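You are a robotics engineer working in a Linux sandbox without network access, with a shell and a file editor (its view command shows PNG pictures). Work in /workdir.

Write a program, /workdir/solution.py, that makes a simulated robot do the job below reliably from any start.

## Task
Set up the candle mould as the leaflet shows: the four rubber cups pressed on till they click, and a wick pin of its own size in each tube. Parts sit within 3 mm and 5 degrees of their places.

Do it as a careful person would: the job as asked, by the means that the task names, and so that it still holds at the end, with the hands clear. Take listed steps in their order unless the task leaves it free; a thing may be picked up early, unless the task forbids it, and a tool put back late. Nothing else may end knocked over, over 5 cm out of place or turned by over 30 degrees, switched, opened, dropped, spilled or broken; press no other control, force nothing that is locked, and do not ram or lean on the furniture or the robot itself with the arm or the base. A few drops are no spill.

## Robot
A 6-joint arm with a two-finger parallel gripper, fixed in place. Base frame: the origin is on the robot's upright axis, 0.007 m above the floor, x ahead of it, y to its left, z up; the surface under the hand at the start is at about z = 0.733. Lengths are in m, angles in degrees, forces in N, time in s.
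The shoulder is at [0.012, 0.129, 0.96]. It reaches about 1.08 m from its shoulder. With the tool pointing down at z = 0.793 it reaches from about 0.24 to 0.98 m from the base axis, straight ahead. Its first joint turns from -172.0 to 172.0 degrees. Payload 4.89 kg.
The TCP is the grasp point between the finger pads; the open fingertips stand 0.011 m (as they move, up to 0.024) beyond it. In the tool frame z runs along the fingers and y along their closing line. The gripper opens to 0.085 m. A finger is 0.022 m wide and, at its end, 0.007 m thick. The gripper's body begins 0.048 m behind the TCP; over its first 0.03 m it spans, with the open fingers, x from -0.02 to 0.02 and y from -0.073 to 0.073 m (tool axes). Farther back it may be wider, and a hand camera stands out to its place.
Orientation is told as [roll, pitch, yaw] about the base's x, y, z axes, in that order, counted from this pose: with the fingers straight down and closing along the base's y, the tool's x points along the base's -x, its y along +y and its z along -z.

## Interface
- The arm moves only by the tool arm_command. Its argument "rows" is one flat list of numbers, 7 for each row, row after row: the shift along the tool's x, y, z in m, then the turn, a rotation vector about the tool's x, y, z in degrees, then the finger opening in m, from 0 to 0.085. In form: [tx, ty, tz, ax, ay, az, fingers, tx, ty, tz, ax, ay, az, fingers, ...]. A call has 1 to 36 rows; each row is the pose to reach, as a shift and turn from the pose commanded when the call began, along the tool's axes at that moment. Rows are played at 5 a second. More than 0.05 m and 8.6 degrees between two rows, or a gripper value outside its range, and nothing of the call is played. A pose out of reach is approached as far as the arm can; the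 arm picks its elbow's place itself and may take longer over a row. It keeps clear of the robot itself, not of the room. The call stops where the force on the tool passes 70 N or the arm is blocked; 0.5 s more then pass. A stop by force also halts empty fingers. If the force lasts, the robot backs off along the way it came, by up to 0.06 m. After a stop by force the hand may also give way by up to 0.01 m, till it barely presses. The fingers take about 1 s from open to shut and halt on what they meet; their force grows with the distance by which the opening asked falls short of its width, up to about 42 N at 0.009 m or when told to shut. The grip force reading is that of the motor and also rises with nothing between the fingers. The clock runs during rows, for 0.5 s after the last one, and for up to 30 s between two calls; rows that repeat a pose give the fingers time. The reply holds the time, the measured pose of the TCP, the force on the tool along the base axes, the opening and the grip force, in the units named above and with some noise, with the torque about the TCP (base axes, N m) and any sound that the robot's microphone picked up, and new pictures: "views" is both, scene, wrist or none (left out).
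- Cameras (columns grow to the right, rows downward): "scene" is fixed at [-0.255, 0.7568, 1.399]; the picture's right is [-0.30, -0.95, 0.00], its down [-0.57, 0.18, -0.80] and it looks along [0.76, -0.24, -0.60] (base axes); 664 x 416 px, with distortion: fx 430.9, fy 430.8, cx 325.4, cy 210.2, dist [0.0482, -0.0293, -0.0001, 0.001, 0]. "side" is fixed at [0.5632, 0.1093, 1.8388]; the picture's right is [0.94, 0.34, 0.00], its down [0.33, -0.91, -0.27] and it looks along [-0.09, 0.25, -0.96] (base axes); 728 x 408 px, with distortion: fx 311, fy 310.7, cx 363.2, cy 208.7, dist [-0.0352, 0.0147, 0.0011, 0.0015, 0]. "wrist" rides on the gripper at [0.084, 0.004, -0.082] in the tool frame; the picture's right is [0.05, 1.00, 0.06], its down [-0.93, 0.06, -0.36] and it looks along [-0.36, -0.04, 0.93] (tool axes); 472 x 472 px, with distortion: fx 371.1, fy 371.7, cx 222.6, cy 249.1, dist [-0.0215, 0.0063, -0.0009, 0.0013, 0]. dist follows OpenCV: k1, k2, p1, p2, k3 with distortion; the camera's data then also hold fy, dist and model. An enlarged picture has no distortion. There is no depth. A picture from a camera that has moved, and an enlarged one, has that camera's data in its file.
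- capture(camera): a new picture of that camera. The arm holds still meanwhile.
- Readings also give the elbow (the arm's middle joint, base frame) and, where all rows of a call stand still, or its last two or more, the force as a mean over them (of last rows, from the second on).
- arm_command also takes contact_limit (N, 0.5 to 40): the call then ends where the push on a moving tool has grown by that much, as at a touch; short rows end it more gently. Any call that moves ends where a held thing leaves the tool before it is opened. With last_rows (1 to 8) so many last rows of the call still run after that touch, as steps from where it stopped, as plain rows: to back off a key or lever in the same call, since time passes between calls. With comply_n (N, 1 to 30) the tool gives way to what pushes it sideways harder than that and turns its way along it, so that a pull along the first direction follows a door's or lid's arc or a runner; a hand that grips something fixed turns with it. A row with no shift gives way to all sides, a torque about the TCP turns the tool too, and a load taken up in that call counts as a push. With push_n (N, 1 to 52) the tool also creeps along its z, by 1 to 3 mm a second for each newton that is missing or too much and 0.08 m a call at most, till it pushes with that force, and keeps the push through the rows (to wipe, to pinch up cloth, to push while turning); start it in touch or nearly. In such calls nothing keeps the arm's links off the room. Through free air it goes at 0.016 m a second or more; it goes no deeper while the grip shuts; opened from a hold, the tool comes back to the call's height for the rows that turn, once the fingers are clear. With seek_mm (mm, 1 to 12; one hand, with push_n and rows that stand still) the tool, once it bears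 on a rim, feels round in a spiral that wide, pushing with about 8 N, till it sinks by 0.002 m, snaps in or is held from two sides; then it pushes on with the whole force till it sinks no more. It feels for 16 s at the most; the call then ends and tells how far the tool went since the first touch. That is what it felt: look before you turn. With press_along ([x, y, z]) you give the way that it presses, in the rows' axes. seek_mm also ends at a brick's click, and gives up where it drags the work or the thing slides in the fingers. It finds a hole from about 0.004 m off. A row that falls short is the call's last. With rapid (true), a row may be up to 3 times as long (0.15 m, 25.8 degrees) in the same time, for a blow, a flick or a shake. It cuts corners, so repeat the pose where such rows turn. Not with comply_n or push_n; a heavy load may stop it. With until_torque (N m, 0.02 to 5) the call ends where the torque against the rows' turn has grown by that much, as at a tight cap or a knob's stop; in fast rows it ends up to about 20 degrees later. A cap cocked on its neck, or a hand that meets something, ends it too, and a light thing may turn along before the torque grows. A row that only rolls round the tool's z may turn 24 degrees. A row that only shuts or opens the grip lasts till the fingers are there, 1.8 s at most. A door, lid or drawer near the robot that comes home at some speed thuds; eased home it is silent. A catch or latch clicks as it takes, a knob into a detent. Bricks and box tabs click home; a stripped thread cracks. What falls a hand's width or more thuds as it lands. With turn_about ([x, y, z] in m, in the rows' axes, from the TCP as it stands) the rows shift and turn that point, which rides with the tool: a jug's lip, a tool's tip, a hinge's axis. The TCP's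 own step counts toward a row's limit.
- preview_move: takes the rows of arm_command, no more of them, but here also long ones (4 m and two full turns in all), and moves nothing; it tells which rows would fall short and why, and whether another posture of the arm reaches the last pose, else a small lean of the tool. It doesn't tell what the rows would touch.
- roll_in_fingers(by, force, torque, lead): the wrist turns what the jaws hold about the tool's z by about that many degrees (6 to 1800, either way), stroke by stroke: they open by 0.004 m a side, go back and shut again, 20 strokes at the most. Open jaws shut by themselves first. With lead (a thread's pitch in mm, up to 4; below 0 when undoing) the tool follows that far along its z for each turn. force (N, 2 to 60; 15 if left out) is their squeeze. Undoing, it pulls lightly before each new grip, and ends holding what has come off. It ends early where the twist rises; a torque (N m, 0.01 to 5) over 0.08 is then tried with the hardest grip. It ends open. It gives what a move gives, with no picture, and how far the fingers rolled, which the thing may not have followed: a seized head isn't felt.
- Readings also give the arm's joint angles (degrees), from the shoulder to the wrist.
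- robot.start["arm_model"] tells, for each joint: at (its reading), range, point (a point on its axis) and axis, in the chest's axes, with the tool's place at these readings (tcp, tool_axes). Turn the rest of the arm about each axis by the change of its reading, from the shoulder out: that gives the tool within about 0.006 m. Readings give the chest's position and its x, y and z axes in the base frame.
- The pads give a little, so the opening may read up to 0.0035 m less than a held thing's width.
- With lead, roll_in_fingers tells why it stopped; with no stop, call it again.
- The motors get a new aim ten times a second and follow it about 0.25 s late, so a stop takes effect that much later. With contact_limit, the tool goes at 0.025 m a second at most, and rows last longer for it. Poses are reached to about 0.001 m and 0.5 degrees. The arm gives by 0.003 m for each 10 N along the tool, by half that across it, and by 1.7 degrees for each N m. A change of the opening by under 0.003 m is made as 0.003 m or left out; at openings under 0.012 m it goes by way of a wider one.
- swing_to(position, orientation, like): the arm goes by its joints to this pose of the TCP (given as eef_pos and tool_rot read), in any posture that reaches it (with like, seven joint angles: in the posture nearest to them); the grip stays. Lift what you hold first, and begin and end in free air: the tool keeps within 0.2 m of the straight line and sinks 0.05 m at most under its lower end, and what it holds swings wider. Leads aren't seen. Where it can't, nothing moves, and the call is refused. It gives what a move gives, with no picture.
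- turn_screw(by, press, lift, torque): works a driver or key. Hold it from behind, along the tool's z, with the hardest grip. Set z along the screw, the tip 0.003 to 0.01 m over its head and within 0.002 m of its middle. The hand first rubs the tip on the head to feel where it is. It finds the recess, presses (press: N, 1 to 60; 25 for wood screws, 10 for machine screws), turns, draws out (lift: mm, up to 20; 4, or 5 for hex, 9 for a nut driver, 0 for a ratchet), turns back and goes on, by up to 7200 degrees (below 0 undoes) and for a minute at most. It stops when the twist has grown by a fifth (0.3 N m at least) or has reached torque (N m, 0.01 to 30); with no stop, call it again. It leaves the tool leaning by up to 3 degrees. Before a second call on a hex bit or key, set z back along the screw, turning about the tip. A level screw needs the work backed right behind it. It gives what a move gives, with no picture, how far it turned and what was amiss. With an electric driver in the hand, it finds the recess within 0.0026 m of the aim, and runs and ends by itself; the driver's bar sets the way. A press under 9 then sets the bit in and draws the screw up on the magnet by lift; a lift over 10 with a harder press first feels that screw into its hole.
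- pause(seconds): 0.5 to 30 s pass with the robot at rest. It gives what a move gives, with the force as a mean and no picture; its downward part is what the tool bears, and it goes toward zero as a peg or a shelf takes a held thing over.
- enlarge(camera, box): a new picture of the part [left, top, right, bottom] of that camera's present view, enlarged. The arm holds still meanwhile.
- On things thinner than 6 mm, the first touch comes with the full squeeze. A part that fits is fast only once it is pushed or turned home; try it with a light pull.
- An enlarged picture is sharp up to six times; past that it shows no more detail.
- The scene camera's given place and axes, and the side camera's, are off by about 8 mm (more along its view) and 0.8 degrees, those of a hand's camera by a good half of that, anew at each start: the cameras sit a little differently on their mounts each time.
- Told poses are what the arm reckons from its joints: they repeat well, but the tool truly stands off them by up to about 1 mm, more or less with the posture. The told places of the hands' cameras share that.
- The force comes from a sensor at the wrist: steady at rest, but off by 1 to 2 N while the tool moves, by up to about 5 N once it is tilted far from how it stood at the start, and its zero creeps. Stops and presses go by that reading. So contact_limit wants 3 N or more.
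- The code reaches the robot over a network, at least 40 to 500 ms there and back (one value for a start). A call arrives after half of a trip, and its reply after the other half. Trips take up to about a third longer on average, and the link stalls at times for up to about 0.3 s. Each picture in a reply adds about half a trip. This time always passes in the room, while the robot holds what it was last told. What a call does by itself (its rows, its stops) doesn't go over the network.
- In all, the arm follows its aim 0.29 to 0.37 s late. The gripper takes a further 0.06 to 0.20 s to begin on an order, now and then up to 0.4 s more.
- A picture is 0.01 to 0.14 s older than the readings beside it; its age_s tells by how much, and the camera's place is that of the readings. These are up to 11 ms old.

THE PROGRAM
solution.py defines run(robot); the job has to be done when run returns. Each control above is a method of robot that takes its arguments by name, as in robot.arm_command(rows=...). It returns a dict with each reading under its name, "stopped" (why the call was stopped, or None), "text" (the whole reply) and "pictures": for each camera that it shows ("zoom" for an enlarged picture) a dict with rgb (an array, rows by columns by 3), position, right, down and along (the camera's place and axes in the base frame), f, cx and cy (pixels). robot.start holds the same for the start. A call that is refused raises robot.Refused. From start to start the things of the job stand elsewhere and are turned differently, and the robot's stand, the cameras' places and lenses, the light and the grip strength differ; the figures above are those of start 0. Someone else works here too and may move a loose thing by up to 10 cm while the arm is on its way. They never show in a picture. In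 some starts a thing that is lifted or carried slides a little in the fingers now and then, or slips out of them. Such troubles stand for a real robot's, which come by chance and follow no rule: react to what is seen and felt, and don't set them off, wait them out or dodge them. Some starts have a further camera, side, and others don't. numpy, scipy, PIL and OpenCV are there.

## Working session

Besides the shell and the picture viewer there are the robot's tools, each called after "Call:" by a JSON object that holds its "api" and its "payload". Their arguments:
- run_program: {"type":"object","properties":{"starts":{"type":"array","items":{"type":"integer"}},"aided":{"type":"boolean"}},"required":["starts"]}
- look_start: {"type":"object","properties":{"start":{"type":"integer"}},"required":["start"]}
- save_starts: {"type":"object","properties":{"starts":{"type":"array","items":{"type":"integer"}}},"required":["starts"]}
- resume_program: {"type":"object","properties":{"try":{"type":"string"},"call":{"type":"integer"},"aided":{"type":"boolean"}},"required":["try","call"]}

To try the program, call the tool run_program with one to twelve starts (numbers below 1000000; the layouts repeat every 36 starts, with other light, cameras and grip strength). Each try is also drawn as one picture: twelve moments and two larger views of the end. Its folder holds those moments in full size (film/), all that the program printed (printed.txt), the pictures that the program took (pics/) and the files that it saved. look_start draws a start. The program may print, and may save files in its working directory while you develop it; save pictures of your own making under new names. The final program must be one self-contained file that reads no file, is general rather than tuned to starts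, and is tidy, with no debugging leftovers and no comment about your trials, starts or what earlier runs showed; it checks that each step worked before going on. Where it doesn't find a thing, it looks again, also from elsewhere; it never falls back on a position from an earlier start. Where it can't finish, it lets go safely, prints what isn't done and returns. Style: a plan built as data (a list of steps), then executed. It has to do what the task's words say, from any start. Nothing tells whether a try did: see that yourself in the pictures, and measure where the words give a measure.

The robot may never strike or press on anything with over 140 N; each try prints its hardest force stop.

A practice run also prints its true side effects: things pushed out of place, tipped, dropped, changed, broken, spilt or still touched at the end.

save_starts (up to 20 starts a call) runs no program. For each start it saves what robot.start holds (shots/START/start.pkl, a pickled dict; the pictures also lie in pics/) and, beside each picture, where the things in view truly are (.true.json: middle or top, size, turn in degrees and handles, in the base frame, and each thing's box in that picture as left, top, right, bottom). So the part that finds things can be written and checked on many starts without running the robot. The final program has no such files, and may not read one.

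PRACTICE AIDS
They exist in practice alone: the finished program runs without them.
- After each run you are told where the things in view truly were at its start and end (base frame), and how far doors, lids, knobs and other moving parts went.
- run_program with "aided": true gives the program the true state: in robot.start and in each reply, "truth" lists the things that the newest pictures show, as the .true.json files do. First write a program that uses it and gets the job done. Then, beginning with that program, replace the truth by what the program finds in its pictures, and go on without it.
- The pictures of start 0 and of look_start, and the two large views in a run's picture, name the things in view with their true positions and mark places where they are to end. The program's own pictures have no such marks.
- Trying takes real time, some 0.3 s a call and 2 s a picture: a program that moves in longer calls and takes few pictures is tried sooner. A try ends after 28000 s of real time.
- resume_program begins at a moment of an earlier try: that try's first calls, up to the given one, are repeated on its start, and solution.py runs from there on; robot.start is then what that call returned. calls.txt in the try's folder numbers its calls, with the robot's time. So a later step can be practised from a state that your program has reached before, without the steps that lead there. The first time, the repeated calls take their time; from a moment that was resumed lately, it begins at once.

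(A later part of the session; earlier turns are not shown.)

Call:
{"api": "run_program", "payload": {"starts": [36,38,39,41,42,43,44,45,46,47,48,49], "aided": true}}

```text
start 36: the program ran to its end; ended at 34 s after 40 calls; force stops 0; side effects: none; picture: runs/006_start36/film.png
truly, at the start (base frame, m): candle mould base middle [0.558, 0.446, 0.748], turned -139.0 degrees; oak upright middle [0.262, 0.775, 0.793], turned 132.0 degrees; oak upright middle [0.346, 0.65, 0.793], turned 139.0 degrees; holed rail middle [0.362, 0.775, 0.754], turned -48.0 degrees; slim pewter tube middle [0.596, 0.212, 0.745], turned 55.0 degrees; slim wick pin middle [0.516, 0.323, 0.748], turned -100.0 degrees; stout pewter tube middle [0.896, 0.112, 0.786], turned 151.0 degrees; stout wick pin middle [0.687, 0.086, 0.744], turned 6.0 degrees; stout pewter tube middle [0.902, 0.246, 0.786], turned 150.0 degrees; stout wick pin middle [0.707, 0.127, 0.747], turned 172.0 degrees; slim pewter tube middle [0.71, 0.277, 0.753], turned 20.0 degrees; slim wick pin middle [0.633, 0.163, 0.748], turned -116.0 degrees; rubber cup middle [0.168, 0.673, 0.74], turned -38.0 degrees; rubber cup middle [0.287, 0.707, 0.748], turned -6.0 degrees; rubber cup middle [0.314, 0.637, 0.748], turned 64.0 degrees; rubber cup middle [0.311, 0.59, 0.748], turned 156.0 degrees
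truly, at the end (base frame, m): candle mould base middle [0.558, 0.446, 0.748], turned -139.0 degrees; oak upright middle [0.262, 0.775, 0.793], turned 132.0 degrees; oak upright middle [0.346, 0.65, 0.793], turned 139.0 degrees; holed rail middle [0.362, 0.775, 0.754], turned -48.0 degrees; slim pewter tube middle [0.596, 0.212, 0.745], turned 55.0 degrees; slim wick pin middle [0.516, 0.323, 0.748], turned -100.0 degrees; stout pewter tube middle [0.896, 0.112, 0.786], turned 151.0 degrees; stout wick pin middle [0.687, 0.086, 0.744], turned 6.0 degrees; stout pewter tube middle [0.902, 0.246, 0.786], turned 150.0 degrees; stout wick pin middle [0.707, 0.127, 0.747], turned 172.0 degrees; slim pewter tube middle [0.71, 0.277, 0.753], turned 20.0 degrees; slim wick pin middle [0.633, 0.163, 0.748], turned -116.0 degrees; rubber cup middle [0.168, 0.673, 0.74], turned -38.0 degrees; rubber cup middle [0.287, 0.707, 0.748], turned -6.0 degrees; rubber cup middle [0.314, 0.637, 0.748], turned 64.0 degrees; rubber cup middle [0.311, 0.59, 0.748], turned 156.0 degrees

start 38: the program ran to its end; ended at 32 s after 40 calls; force stops 0; side effects: none; picture: runs/006_start38/film.png
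truly, at the start (base frame, m): candle mould base middle [0.674, 0.549, 0.758], turned 59.0 degrees; oak upright middle [0.286, 0.772, 0.802], turned 140.0 degrees; oak upright middle [0.384, 0.685, 0.802], turned 138.0 degrees; holed rail middle [0.383, 0.783, 0.763], turned -42.0 degrees; slim pewter tube middle [0.773, 0.335, 0.762], turned -133.0 degrees; slim wick pin middle [0.647, 0.413, 0.757], turned 95.0 degrees; stout pewter tube middle [0.908, 0.099, 0.795], turned 160.0 degrees; stout wick pin middle [0.807, 0.122, 0.754], turned -122.0 degrees; stout pewter tube middle [1.036, 0.261, 0.795], turned -49.0 degrees; stout wick pin middle [0.763, 0.174, 0.754], turned 93.0 degrees; slim pewter tube middle [0.632, 0.272, 0.754], turned 45.0 degrees; slim wick pin middle [0.735, 0.274, 0.764], turned -133.0 degrees; rubber cup middle [0.389, 0.882, 0.75], turned 130.0 degrees; rubber cup middle [0.355, 0.556, 0.75], turned 24.0 degrees; rubber cup middle [0.359, 0.644, 0.758], turned 60.0 degrees; rubber cup middle [0.326, 0.739, 0.758], turned -57.0 degrees
truly, at the end (base frame, m): candle mould base middle [0.674, 0.549, 0.758], turned 59.0 degrees; oak upright middle [0.286, 0.772, 0.802], turned 140.0 degrees; oak upright middle [0.384, 0.685, 0.802], turned 138.0 degrees; holed rail middle [0.383, 0.783, 0.763], turned -42.0 degrees; slim pewter tube middle [0.773, 0.335, 0.762], turned -133.0 degrees; slim wick pin middle [0.647, 0.413, 0.757], turned 95.0 degrees; stout pewter tube middle [0.908, 0.099, 0.795], turned 160.0 degrees; stout wick pin middle [0.807, 0.122, 0.754], turned -122.0 degrees; stout pewter tube middle [1.036, 0.261, 0.795], turned -49.0 degrees; stout wick pin middle [0.763, 0.174, 0.754], turned 93.0 degrees; slim pewter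 tube middle [0.632, 0.272, 0.754], turned 45.0 degrees; slim wick pin middle [0.735, 0.274, 0.764], turned -133.0 degrees; rubber cup middle [0.389, 0.882, 0.75], turned 130.0 degrees; rubber cup middle [0.355, 0.556, 0.75], turned 24.0 degrees; rubber cup middle [0.359, 0.644, 0.758], turned 60.0 degrees; rubber cup middle [0.326, 0.739, 0.758], turned -57.0 degrees

start 39: the program ran to its end; ended at 36 s after 40 calls; force stops 0; side effects: none; picture: runs/006_start39/film.png
truly, at the start (base frame, m): candle mould base middle [0.71, 0.504, 0.752], turned -152.0 degrees; oak upright middle [0.339, 0.779, 0.796], turned 131.0 degrees; oak upright middle [0.425, 0.681, 0.796], turned 131.0 degrees; holed rail middle [0.437, 0.778, 0.758], turned -49.0 degrees; slim pewter tube middle [0.726, 0.339, 0.755], turned -131.0 degrees; slim wick pin middle [0.784, 0.226, 0.775], turned 83.0 degrees; stout pewter tube middle [0.804, 0.054, 0.789], turned -124.0 degrees; stout wick pin middle [0.948, 0.26, 0.748], turned -18.0 degrees; stout pewter tube middle [0.852, 0.098, 0.789], turned -24.0 degrees; stout wick pin middle [0.785, 0.121, 0.748], turned 49.0 degrees; slim pewter tube middle [0.696, 0.171, 0.749], turned -136.0 degrees; slim wick pin middle [0.617, 0.276, 0.752], turned -34.0 degrees; rubber cup middle [0.253, 0.884, 0.745], turned -51.0 degrees; rubber cup middle [0.361, 0.649, 0.752], turned -6.0 degrees; rubber cup middle [0.483, 0.619, 0.745], turned -140.0 degrees; rubber cup middle [0.4, 0.546, 0.745], turned 148.0 degrees
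truly, at the end (base frame, m): candle mould base middle [0.71, 0.504, 0.752], turned -152.0 degrees; oak upright middle [0.339, 0.779, 0.796], turned 131.0 degrees; oak upright middle [0.425, 0.681, 0.796], turned 131.0 degrees; holed rail middle [0.437, 0.778, 0.758], turned -49.0 degrees; slim pewter tube middle [0.726, 0.339, 0.755], turned -131.0 degrees; slim wick pin middle [0.784, 0.226, 0.775], turned 83.0 degrees; stout pewter tube middle [0.804, 0.054, 0.789], turned -124.0 degrees; stout wick pin middle [0.948, 0.26, 0.748], turned -18.0 degrees; stout pewter tube middle [0.852, 0.098, 0.789], turned -24.0 degrees; stout wick pin middle [0.785, 0.121, 0.748], turned 49.0 degrees; slim pewter tube middle [0.696, 0.171, 0.749], turned -136.0 degrees; slim wick pin middle [0.617, 0.276, 0.752], turned -34.0 degrees; rubber cup middle [0.253, 0.884, 0.745], turned -51.0 degrees; rubber cup middle [0.361, 0.649, 0.752], turned -6.0 degrees; rubber cup middle [0.483, 0.619, 0.745], turned -140.0 degrees; rubber cup middle [0.4, 0.546, 0.745], turned 148.0 degrees

start 41: the program ran to its end; ended at 27 s after 40 calls; force stops 0; side effects: none; picture: runs/006_start41/film.png
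truly, at the start (base frame, m): candle mould base middle [0.664, 0.475, 0.748], turned -150.0 degrees; oak upright middle [0.314, 0.732, 0.792], turned 137.0 degrees; oak upright middle [0.411, 0.642, 0.792], turned 137.0 degrees; holed rail middle [0.413, 0.741, 0.753], turned -43.0 degrees; slim pewter tube middle [0.726, 0.185, 0.746], turned 116.0 degrees; slim wick pin middle [0.66, 0.213, 0.747], turned -136.0 degrees; stout pewter tube middle [0.985, 0.281, 0.785], turned -108.0 degrees; stout wick pin middle [0.964, 0.137, 0.744], turned -119.0 degrees; stout pewter tube middle [1.013, 0.181, 0.785], turned -3.0 degrees; stout wick pin middle [0.796, 0.132, 0.744], turned -115.0 degrees; slim pewter tube middle [0.749, 0.358, 0.749], turned -157.0 degrees; slim wick pin middle [0.823, 0.213, 0.77], turned 2.0 degrees; rubber cup middle [0.39, 0.844, 0.74], turned 126.0 degrees; rubber cup middle [0.355, 0.558, 0.748], turned -5.0 degrees; rubber cup middle [0.351, 0.667, 0.748], turned 43.0 degrees; rubber cup middle [0.407, 0.552, 0.748], turned 15.0 degrees
truly, at the end (base frame, m): candle mould base middle [0.664, 0.475, 0.748], turned -150.0 degrees; oak upright middle [0.314, 0.732, 0.792], turned 137.0 degrees; oak upright middle [0.411, 0.642, 0.792], turned 137.0 degrees; holed rail middle [0.413, 0.741, 0.753], turned -43.0 degrees; slim pewter tube middle [0.726, 0.185, 0.746], turned 116.0 degrees; slim wick pin middle [0.66, 0.213, 0.747], turned -136.0 degrees; stout pewter tube middle [0.985, 0.281, 0.785], turned -108.0 degrees; stout wick pin middle [0.964, 0.137, 0.744], turned -119.0 degrees; stout pewter tube middle [1.013, 0.181, 0.785], turned -3.0 degrees; stout wick pin middle [0.796, 0.132, 0.744], turned -115.0 degrees; slim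 pewter tube middle [0.749, 0.358, 0.749], turned -157.0 degrees; slim wick pin middle [0.823, 0.213, 0.77], turned 2.0 degrees; rubber cup middle [0.39, 0.844, 0.74], turned 126.0 degrees; rubber cup middle [0.355, 0.558, 0.748], turned -5.0 degrees; rubber cup middle [0.351, 0.667, 0.748], turned 43.0 degrees; rubber cup middle [0.407, 0.552, 0.748], turned 15.0 degrees

start 42: the program ran to its end; ended at 40 s after 40 calls; force stops 0; side effects: none; picture: runs/006_start42/film.png
truly, at the start (base frame, m): candle mould base middle [0.616, 0.477, 0.76], turned -41.0 degrees; oak upright middle [0.311, 0.714, 0.805], turned 139.0 degrees; oak upright middle [0.411, 0.626, 0.805], turned 138.0 degrees; holed rail middle [0.41, 0.726, 0.766], turned -41.0 degrees; slim pewter tube middle [0.789, 0.266, 0.805], turned -143.0 degrees; slim wick pin middle [0.682, 0.237, 0.759], turned -25.0 degrees; stout pewter tube middle [1.026, 0.279, 0.798], turned -140.0 degrees; stout wick pin middle [0.911, 0.045, 0.756], turned -105.0 degrees; stout pewter tube middle [0.809, 0.116, 0.798], turned 5.0 degrees; stout wick pin middle [0.987, 0.133, 0.756], turned -45.0 degrees; slim pewter tube middle [0.756, 0.159, 0.757], turned -55.0 degrees; slim wick pin middle [0.675, 0.284, 0.759], turned -160.0 degrees; rubber cup middle [0.311, 0.646, 0.76], turned -52.0 degrees; rubber cup middle [0.409, 0.498, 0.752], turned 115.0 degrees; rubber cup middle [0.386, 0.673, 0.76], turned 176.0 degrees; rubber cup middle [0.261, 0.605, 0.753], turned -20.0 degrees
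truly, at the end (base frame, m): candle mould base middle [0.616, 0.477, 0.76], turned -41.0 degrees; oak upright middle [0.311, 0.714, 0.805], turned 139.0 degrees; oak upright middle [0.411, 0.626, 0.805], turned 138.0 degrees; holed rail middle [0.41, 0.726, 0.766], turned -41.0 degrees; slim pewter tube middle [0.789, 0.266, 0.805], turned -143.0 degrees; slim wick pin middle [0.682, 0.237, 0.759], turned -25.0 degrees; stout pewter tube middle [1.026, 0.279, 0.798], turned -140.0 degrees; stout wick pin middle [0.911, 0.045, 0.756], turned -105.0 degrees; stout pewter tube middle [0.809, 0.116, 0.798], turned 5.0 degrees; stout wick pin middle [0.987, 0.133, 0.756], turned -45.0 degrees; slim pewter tube middle [0.756, 0.159, 0.757], turned -55.0 degrees; slim wick pin middle [0.675, 0.284, 0.759], turned -160.0 degrees; rubber cup middle [0.311, 0.646, 0.76], turned -52.0 degrees; rubber cup middle [0.409, 0.498, 0.752], turned 115.0 degrees; rubber cup middle [0.386, 0.673, 0.76], turned 176.0 degrees; rubber cup middle [0.261, 0.605, 0.753], turned -20.0 degrees

start 43: the program ran to its end; ended at 48 s after 40 calls; force stops 0; side effects: none; picture: runs/006_start43/film.png
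truly, at the start (base frame, m): candle mould base middle [0.603, 0.466, 0.745], turned 41.0 degrees; oak upright middle [0.281, 0.78, 0.789], turned 139.0 degrees; oak upright middle [0.379, 0.695, 0.789], turned 139.0 degrees; holed rail middle [0.378, 0.792, 0.751], turned -41.0 degrees; slim pewter tube middle [0.786, 0.508, 0.742], turned -99.0 degrees; slim wick pin middle [0.705, 0.333, 0.752], turned 41.0 degrees; stout pewter tube middle [0.817, 0.126, 0.782], turned 121.0 degrees; stout wick pin middle [1.009, 0.316, 0.741], turned -43.0 degrees; stout pewter tube middle [0.948, 0.372, 0.782], turned -96.0 degrees; stout wick pin middle [0.889, 0.183, 0.741], turned 113.0 degrees; slim pewter tube middle [0.714, 0.416, 0.749], turned 42.0 degrees; slim wick pin middle [0.735, 0.218, 0.745], turned -164.0 degrees; rubber cup middle [0.159, 0.698, 0.738], turned 17.0 degrees; rubber cup middle [0.336, 0.665, 0.745], turned 138.0 degrees; rubber cup middle [0.457, 0.64, 0.738], turned -55.0 degrees; rubber cup middle [0.341, 0.724, 0.745], turned 83.0 degrees
truly, at the end (base frame, m): candle mould base middle [0.603, 0.466, 0.745], turned 41.0 degrees; oak upright middle [0.281, 0.78, 0.789], turned 139.0 degrees; oak upright middle [0.379, 0.695, 0.789], turned 139.0 degrees; holed rail middle [0.378, 0.792, 0.751], turned -41.0 degrees; slim pewter tube middle [0.786, 0.508, 0.742], turned -99.0 degrees; slim wick pin middle [0.705, 0.333, 0.752], turned 41.0 degrees; stout pewter tube middle [0.817, 0.126, 0.782], turned 121.0 degrees; stout wick pin middle [1.009, 0.316, 0.741], turned -43.0 degrees; stout pewter tube middle [0.948, 0.372, 0.782], turned -96.0 degrees; stout wick pin middle [0.889, 0.183, 0.741], turned 113.0 degrees; slim pewter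 tube middle [0.714, 0.416, 0.749], turned 42.0 degrees; slim wick pin middle [0.735, 0.218, 0.745], turned -164.0 degrees; rubber cup middle [0.159, 0.698, 0.738], turned 17.0 degrees; rubber cup middle [0.336, 0.665, 0.745], turned 138.0 degrees; rubber cup middle [0.457, 0.64, 0.738], turned -55.0 degrees; rubber cup middle [0.341, 0.724, 0.745], turned 83.0 degrees

start 44: the program ran to its end; ended at 31 s after 40 calls; force stops 0; side effects: none; picture: runs/006_start44/film.png
truly, at the start (base frame, m): candle mould base middle [0.646, 0.439, 0.751], turned 34.0 degrees; oak upright middle [0.352, 0.748, 0.796], turned 129.0 degrees; oak upright middle [0.435, 0.644, 0.796], turned 129.0 degrees; holed rail middle [0.452, 0.742, 0.757], turned -51.0 degrees; slim pewter tube middle [0.677, 0.237, 0.797], turned -20.0 degrees; slim wick pin middle [0.678, 0.137, 0.751], turned -160.0 degrees; stout pewter tube middle [0.906, 0.1, 0.789], turned 10.0 degrees; stout wick pin middle [0.775, 0.162, 0.774], turned -150.0 degrees; stout pewter tube middle [0.8, -0.003, 0.789], turned -60.0 degrees; stout wick pin middle [0.687, 0.036, 0.747], turned -102.0 degrees; slim pewter tube middle [0.64, 0.16, 0.748], turned 10.0 degrees; slim wick pin middle [0.768, 0.222, 0.758], turned 41.0 degrees; rubber cup middle [0.216, 0.806, 0.744], turned 155.0 degrees; rubber cup middle [0.392, 0.566, 0.751], turned -12.0 degrees; rubber cup middle [0.38, 0.697, 0.751], turned -32.0 degrees; rubber cup middle [0.503, 0.588, 0.744], turned 13.0 degrees
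truly, at the end (base frame, m): candle mould base middle [0.646, 0.439, 0.751], turned 34.0 degrees; oak upright middle [0.352, 0.748, 0.796], turned 129.0 degrees; oak upright middle [0.435, 0.644, 0.796], turned 129.0 degrees; holed rail middle [0.452, 0.742, 0.757], turned -51.0 degrees; slim pewter tube middle [0.677, 0.237, 0.797], turned -20.0 degrees; slim wick pin middle [0.678, 0.137, 0.751], turned -160.0 degrees; stout pewter tube middle [0.906, 0.1, 0.789], turned 10.0 degrees; stout wick pin middle [0.775, 0.162, 0.774], turned -150.0 degrees; stout pewter tube middle [0.8, -0.003, 0.789], turned -60.0 degrees; stout wick pin middle [0.687, 0.036, 0.747], turned -102.0 degrees; slim pewter tube middle [0.64, 0.16, 0.748], turned 10.0 degrees; slim wick pin middle [0.768, 0.222, 0.758], turned 41.0 degrees; rubber cup middle [0.216, 0.806, 0.744], turned 155.0 degrees; rubber cup middle [0.392, 0.566, 0.751], turned -12.0 degrees; rubber cup middle [0.38, 0.697, 0.751], turned -32.0 degrees; rubber cup middle [0.503, 0.588, 0.744], turned 13.0 degrees

start 45: the program ran to its end; ended at 29 s after 40 calls; force stops 0; side effects: none; picture: runs/006_start45/film.png
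truly, at the start (base frame, m): candle mould base middle [0.479, 0.508, 0.748], turned 132.0 degrees; oak upright middle [0.214, 0.821, 0.792], turned 136.0 degrees; oak upright middle [0.309, 0.728, 0.792], turned 135.0 degrees; holed rail middle [0.313, 0.828, 0.753], turned -44.0 degrees; slim pewter tube middle [0.561, 0.282, 0.744], turned -120.0 degrees; slim wick pin middle [0.638, 0.221, 0.747], turned 119.0 degrees; stout pewter tube middle [0.76, 0.293, 0.793], turned -81.0 degrees; stout wick pin middle [0.795, 0.175, 0.744], turned -120.0 degrees; stout pewter tube middle [0.726, 0.156, 0.786], turned 64.0 degrees; stout wick pin middle [0.877, 0.289, 0.744], turned 160.0 degrees; slim pewter tube middle [0.689, 0.52, 0.744], turned -121.0 degrees; slim wick pin middle [0.56, 0.306, 0.747], turned 75.0 degrees; rubber cup middle [0.158, 0.831, 0.748], turned -27.0 degrees; rubber cup middle [0.235, 0.679, 0.748], turned -83.0 degrees; rubber cup middle [0.35, 0.699, 0.748], turned 155.0 degrees; rubber cup middle [0.384, 0.665, 0.74], turned 120.0 degrees
truly, at the end (base frame, m): candle mould base middle [0.479, 0.508, 0.748], turned 132.0 degrees; oak upright middle [0.214, 0.821, 0.792], turned 136.0 degrees; oak upright middle [0.309, 0.728, 0.792], turned 135.0 degrees; holed rail middle [0.313, 0.828, 0.753], turned -44.0 degrees; slim pewter tube middle [0.561, 0.282, 0.744], turned -120.0 degrees; slim wick pin middle [0.638, 0.221, 0.747], turned 119.0 degrees; stout pewter tube middle [0.76, 0.293, 0.793], turned -81.0 degrees; stout wick pin middle [0.795, 0.175, 0.744], turned -120.0 degrees; stout pewter tube middle [0.726, 0.156, 0.786], turned 64.0 degrees; stout wick pin middle [0.877, 0.289, 0.744], turned 160.0 degrees; slim pewter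 tube middle [0.689, 0.52, 0.744], turned -121.0 degrees; slim wick pin middle [0.56, 0.306, 0.747], turned 75.0 degrees; rubber cup middle [0.158, 0.831, 0.748], turned -27.0 degrees; rubber cup middle [0.235, 0.679, 0.748], turned -83.0 degrees; rubber cup middle [0.35, 0.699, 0.748], turned 155.0 degrees; rubber cup middle [0.384, 0.665, 0.74], turned 120.0 degrees

start 46: the program ran to its end; ended at 30 s after 40 calls; force stops 0; side effects: none; picture: runs/006_start46/film.png
truly, at the start (base frame, m): candle mould base middle [0.57, 0.542, 0.763], turned -149.0 degrees; oak upright middle [0.206, 0.786, 0.809], turned 114.0 degrees; oak upright middle [0.327, 0.698, 0.809], turned -46.0 degrees; holed rail middle [0.335, 0.799, 0.769], turned -46.0 degrees; slim pewter tube middle [0.602, 0.261, 0.76], turned 37.0 degrees; slim wick pin middle [0.535, 0.325, 0.763], turned -163.0 degrees; stout pewter tube middle [0.696, 0.138, 0.802], turned 83.0 degrees; stout wick pin middle [0.71, 0.264, 0.767], turned -153.0 degrees; stout pewter tube middle [0.802, 0.101, 0.802], turned -28.0 degrees; stout wick pin middle [0.886, 0.271, 0.759], turned -145.0 degrees; slim pewter tube middle [0.64, 0.364, 0.768], turned 35.0 degrees; slim wick pin middle [0.645, 0.224, 0.763], turned 119.0 degrees; rubber cup middle [0.145, 0.683, 0.756], turned -86.0 degrees; rubber cup middle [0.348, 0.638, 0.763], turned 115.0 degrees; rubber cup middle [0.252, 0.641, 0.763], turned 27.0 degrees; rubber cup middle [0.294, 0.602, 0.763], turned -103.0 degrees
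truly, at the end (base frame, m): candle mould base middle [0.57, 0.542, 0.763], turned -149.0 degrees; oak upright middle [0.206, 0.786, 0.809], turned 114.0 degrees; oak upright middle [0.327, 0.698, 0.809], turned -46.0 degrees; holed rail middle [0.335, 0.799, 0.769], turned -46.0 degrees; slim pewter tube middle [0.602, 0.261, 0.76], turned 37.0 degrees; slim wick pin middle [0.535, 0.325, 0.763], turned -163.0 degrees; stout pewter tube middle [0.696, 0.138, 0.802], turned 83.0 degrees; stout wick pin middle [0.71, 0.264, 0.767], turned -153.0 degrees; stout pewter tube middle [0.802, 0.101, 0.802], turned -28.0 degrees; stout wick pin middle [0.886, 0.271, 0.759], turned -145.0 degrees; slim pewter tube middle [0.64, 0.364, 0.768], turned 35.0 degrees; slim wick pin middle [0.645, 0.224, 0.763], turned 119.0 degrees; rubber cup middle [0.145, 0.683, 0.756], turned -86.0 degrees; rubber cup middle [0.348, 0.638, 0.763], turned 115.0 degrees; rubber cup middle [0.252, 0.641, 0.763], turned 27.0 degrees; rubber cup middle [0.294, 0.602, 0.763], turned -103.0 degrees

start 47: the program ran to its end; ended at 30 s after 40 calls; force stops 0; side effects: none; picture: runs/006_start47/film.png
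truly, at the start (base frame, m): candle mould base middle [0.61, 0.534, 0.75], turned 51.0 degrees; oak upright middle [0.195, 0.733, 0.794], turned 141.0 degrees; oak upright middle [0.296, 0.651, 0.794], turned 141.0 degrees; holed rail middle [0.291, 0.749, 0.755], turned -39.0 degrees; slim pewter tube middle [0.695, 0.402, 0.795], turned 67.0 degrees; slim wick pin middle [0.575, 0.3, 0.749], turned 110.0 degrees; stout pewter tube middle [0.728, 0.136, 0.787], turned -169.0 degrees; stout wick pin middle [0.817, 0.085, 0.746], turned -8.0 degrees; stout pewter tube middle [0.925, 0.295, 0.787], turned 162.0 degrees; stout wick pin middle [0.898, 0.166, 0.746], turned 13.0 degrees; slim pewter tube middle [0.603, 0.25, 0.747], turned -131.0 degrees; slim wick pin middle [0.633, 0.261, 0.749], turned -46.0 degrees; rubber cup middle [0.155, 0.675, 0.75], turned -73.0 degrees; rubber cup middle [0.3, 0.602, 0.75], turned 114.0 degrees; rubber cup middle [0.262, 0.581, 0.75], turned 81.0 degrees; rubber cup middle [0.343, 0.563, 0.742], turned -26.0 degrees
truly, at the end (base frame, m): candle mould base middle [0.61, 0.534, 0.75], turned 51.0 degrees; oak upright middle [0.195, 0.733, 0.794], turned 141.0 degrees; oak upright middle [0.296, 0.651, 0.794], turned 141.0 degrees; holed rail middle [0.291, 0.749, 0.755], turned -39.0 degrees; slim pewter tube middle [0.695, 0.402, 0.795], turned 67.0 degrees; slim wick pin middle [0.575, 0.3, 0.749], turned 110.0 degrees; stout pewter tube middle [0.728, 0.136, 0.787], turned -169.0 degrees; stout wick pin middle [0.817, 0.085, 0.746], turned -8.0 degrees; stout pewter tube middle [0.925, 0.295, 0.787], turned 162.0 degrees; stout wick pin middle [0.898, 0.166, 0.746], turned 13.0 degrees; slim pewter tube middle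 [0.603, 0.25, 0.747], turned -131.0 degrees; slim wick pin middle [0.633, 0.261, 0.749], turned -46.0 degrees; rubber cup middle [0.155, 0.675, 0.75], turned -73.0 degrees; rubber cup middle [0.3, 0.602, 0.75], turned 114.0 degrees; rubber cup middle [0.262, 0.581, 0.75], turned 81.0 degrees; rubber cup middle [0.343, 0.563, 0.742], turned -26.0 degrees

start 48: the program ran to its end; ended at 33 s after 40 calls; force stops 0; side effects: none; picture: runs/006_start48/film.png
truly, at the start (base frame, m): candle mould base middle [0.646, 0.454, 0.764], turned 35.0 degrees; oak upright middle [0.361, 0.759, 0.81], turned 129.0 degrees; oak upright middle [0.448, 0.652, 0.81], turned 129.0 degrees; holed rail middle [0.465, 0.754, 0.77], turned -51.0 degrees; slim pewter tube middle [0.764, 0.282, 0.769], turned -149.0 degrees; slim wick pin middle [0.633, 0.254, 0.763], turned 64.0 degrees; stout pewter tube middle [0.995, 0.079, 0.804], turned 61.0 degrees; stout wick pin middle [0.736, 0.047, 0.76], turned 122.0 degrees; stout pewter tube middle [0.79, 0.006, 0.804], turned -40.0 degrees; stout wick pin middle [0.724, 0.098, 0.76], turned -172.0 degrees; slim pewter tube middle [0.613, 0.233, 0.761], turned -88.0 degrees; slim wick pin middle [0.702, 0.185, 0.763], turned -171.0 degrees; rubber cup middle [0.324, 0.803, 0.764], turned -135.0 degrees; rubber cup middle [0.333, 0.66, 0.764], turned 86.0 degrees; rubber cup middle [0.398, 0.648, 0.764], turned -131.0 degrees; rubber cup middle [0.427, 0.706, 0.764], turned -125.0 degrees
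truly, at the end (base frame, m): candle mould base middle [0.646, 0.454, 0.764], turned 35.0 degrees; oak upright middle [0.361, 0.759, 0.81], turned 129.0 degrees; oak upright middle [0.448, 0.652, 0.81], turned 129.0 degrees; holed rail middle [0.465, 0.754, 0.77], turned -51.0 degrees; slim pewter tube middle [0.764, 0.282, 0.769], turned -149.0 degrees; slim wick pin middle [0.633, 0.254, 0.763], turned 64.0 degrees; stout pewter tube middle [0.995, 0.079, 0.804], turned 61.0 degrees; stout wick pin middle [0.736, 0.047, 0.76], turned 122.0 degrees; stout pewter tube middle [0.79, 0.006, 0.804], turned -40.0 degrees; stout wick pin middle [0.724, 0.098, 0.76], turned -172.0 degrees; slim pewter tube middle [0.613, 0.233, 0.761], turned -88.0 degrees; slim wick pin middle [0.702, 0.185, 0.763], turned -171.0 degrees; rubber cup middle [0.324, 0.803, 0.764], turned -135.0 degrees; rubber cup middle [0.333, 0.66, 0.764], turned 86.0 degrees; rubber cup middle [0.398, 0.648, 0.764], turned -131.0 degrees; rubber cup middle [0.427, 0.706, 0.764], turned -125.0 degrees

start 49: the program ran to its end; ended at 33 s after 40 calls; force stops 0; side effects: none; picture: runs/006_start49/film.png
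truly, at the start (base frame, m): candle mould base middle [0.564, 0.454, 0.755], turned 135.0 degrees; oak upright middle [0.303, 0.756, 0.801], turned 136.0 degrees; oak upright middle [0.401, 0.662, 0.801], turned 135.0 degrees; holed rail middle [0.405, 0.764, 0.761], turned -44.0 degrees; slim pewter tube middle [0.731, 0.345, 0.76], turned 38.0 degrees; slim wick pin middle [0.794, 0.273, 0.763], turned 12.0 degrees; stout pewter tube middle [0.759, 0.137, 0.795], turned 46.0 degrees; stout wick pin middle [1.028, 0.262, 0.751], turned -63.0 degrees; stout pewter tube middle [0.949, 0.131, 0.795], turned -63.0 degrees; stout wick pin middle [0.884, 0.204, 0.759], turned 10.0 degrees; slim pewter tube middle [0.677, 0.201, 0.752], turned -72.0 degrees; slim wick pin middle [0.726, 0.191, 0.755], turned -38.0 degrees; rubber cup middle [0.187, 0.676, 0.748], turned 134.0 degrees; rubber cup middle [0.27, 0.659, 0.755], turned 134.0 degrees; rubber cup middle [0.422, 0.548, 0.748], turned -13.0 degrees; rubber cup middle [0.412, 0.595, 0.755], turned 55.0 degrees
truly, at the end (base frame, m): candle mould base middle [0.564, 0.454, 0.755], turned 135.0 degrees; oak upright middle [0.303, 0.756, 0.801], turned 136.0 degrees; oak upright middle [0.401, 0.662, 0.801], turned 135.0 degrees; holed rail middle [0.405, 0.764, 0.761], turned -44.0 degrees; slim pewter tube middle [0.731, 0.345, 0.76], turned 38.0 degrees; slim wick pin middle [0.794, 0.273, 0.763], turned 12.0 degrees; stout pewter tube middle [0.759, 0.137, 0.795], turned 46.0 degrees; stout wick pin middle [1.028, 0.262, 0.751], turned -63.0 degrees; stout pewter tube middle [0.949, 0.131, 0.795], turned -63.0 degrees; stout wick pin middle [0.884, 0.204, 0.759], turned 10.0 degrees; slim pewter tube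 middle [0.677, 0.201, 0.752], turned -72.0 degrees; slim wick pin middle [0.726, 0.191, 0.755], turned -38.0 degrees; rubber cup middle [0.187, 0.676, 0.748], turned 134.0 degrees; rubber cup middle [0.27, 0.659, 0.755], turned 134.0 degrees; rubber cup middle [0.422, 0.548, 0.748], turned -13.0 degrees; rubber cup middle [0.412, 0.595, 0.755], turned 55.0 degrees
```

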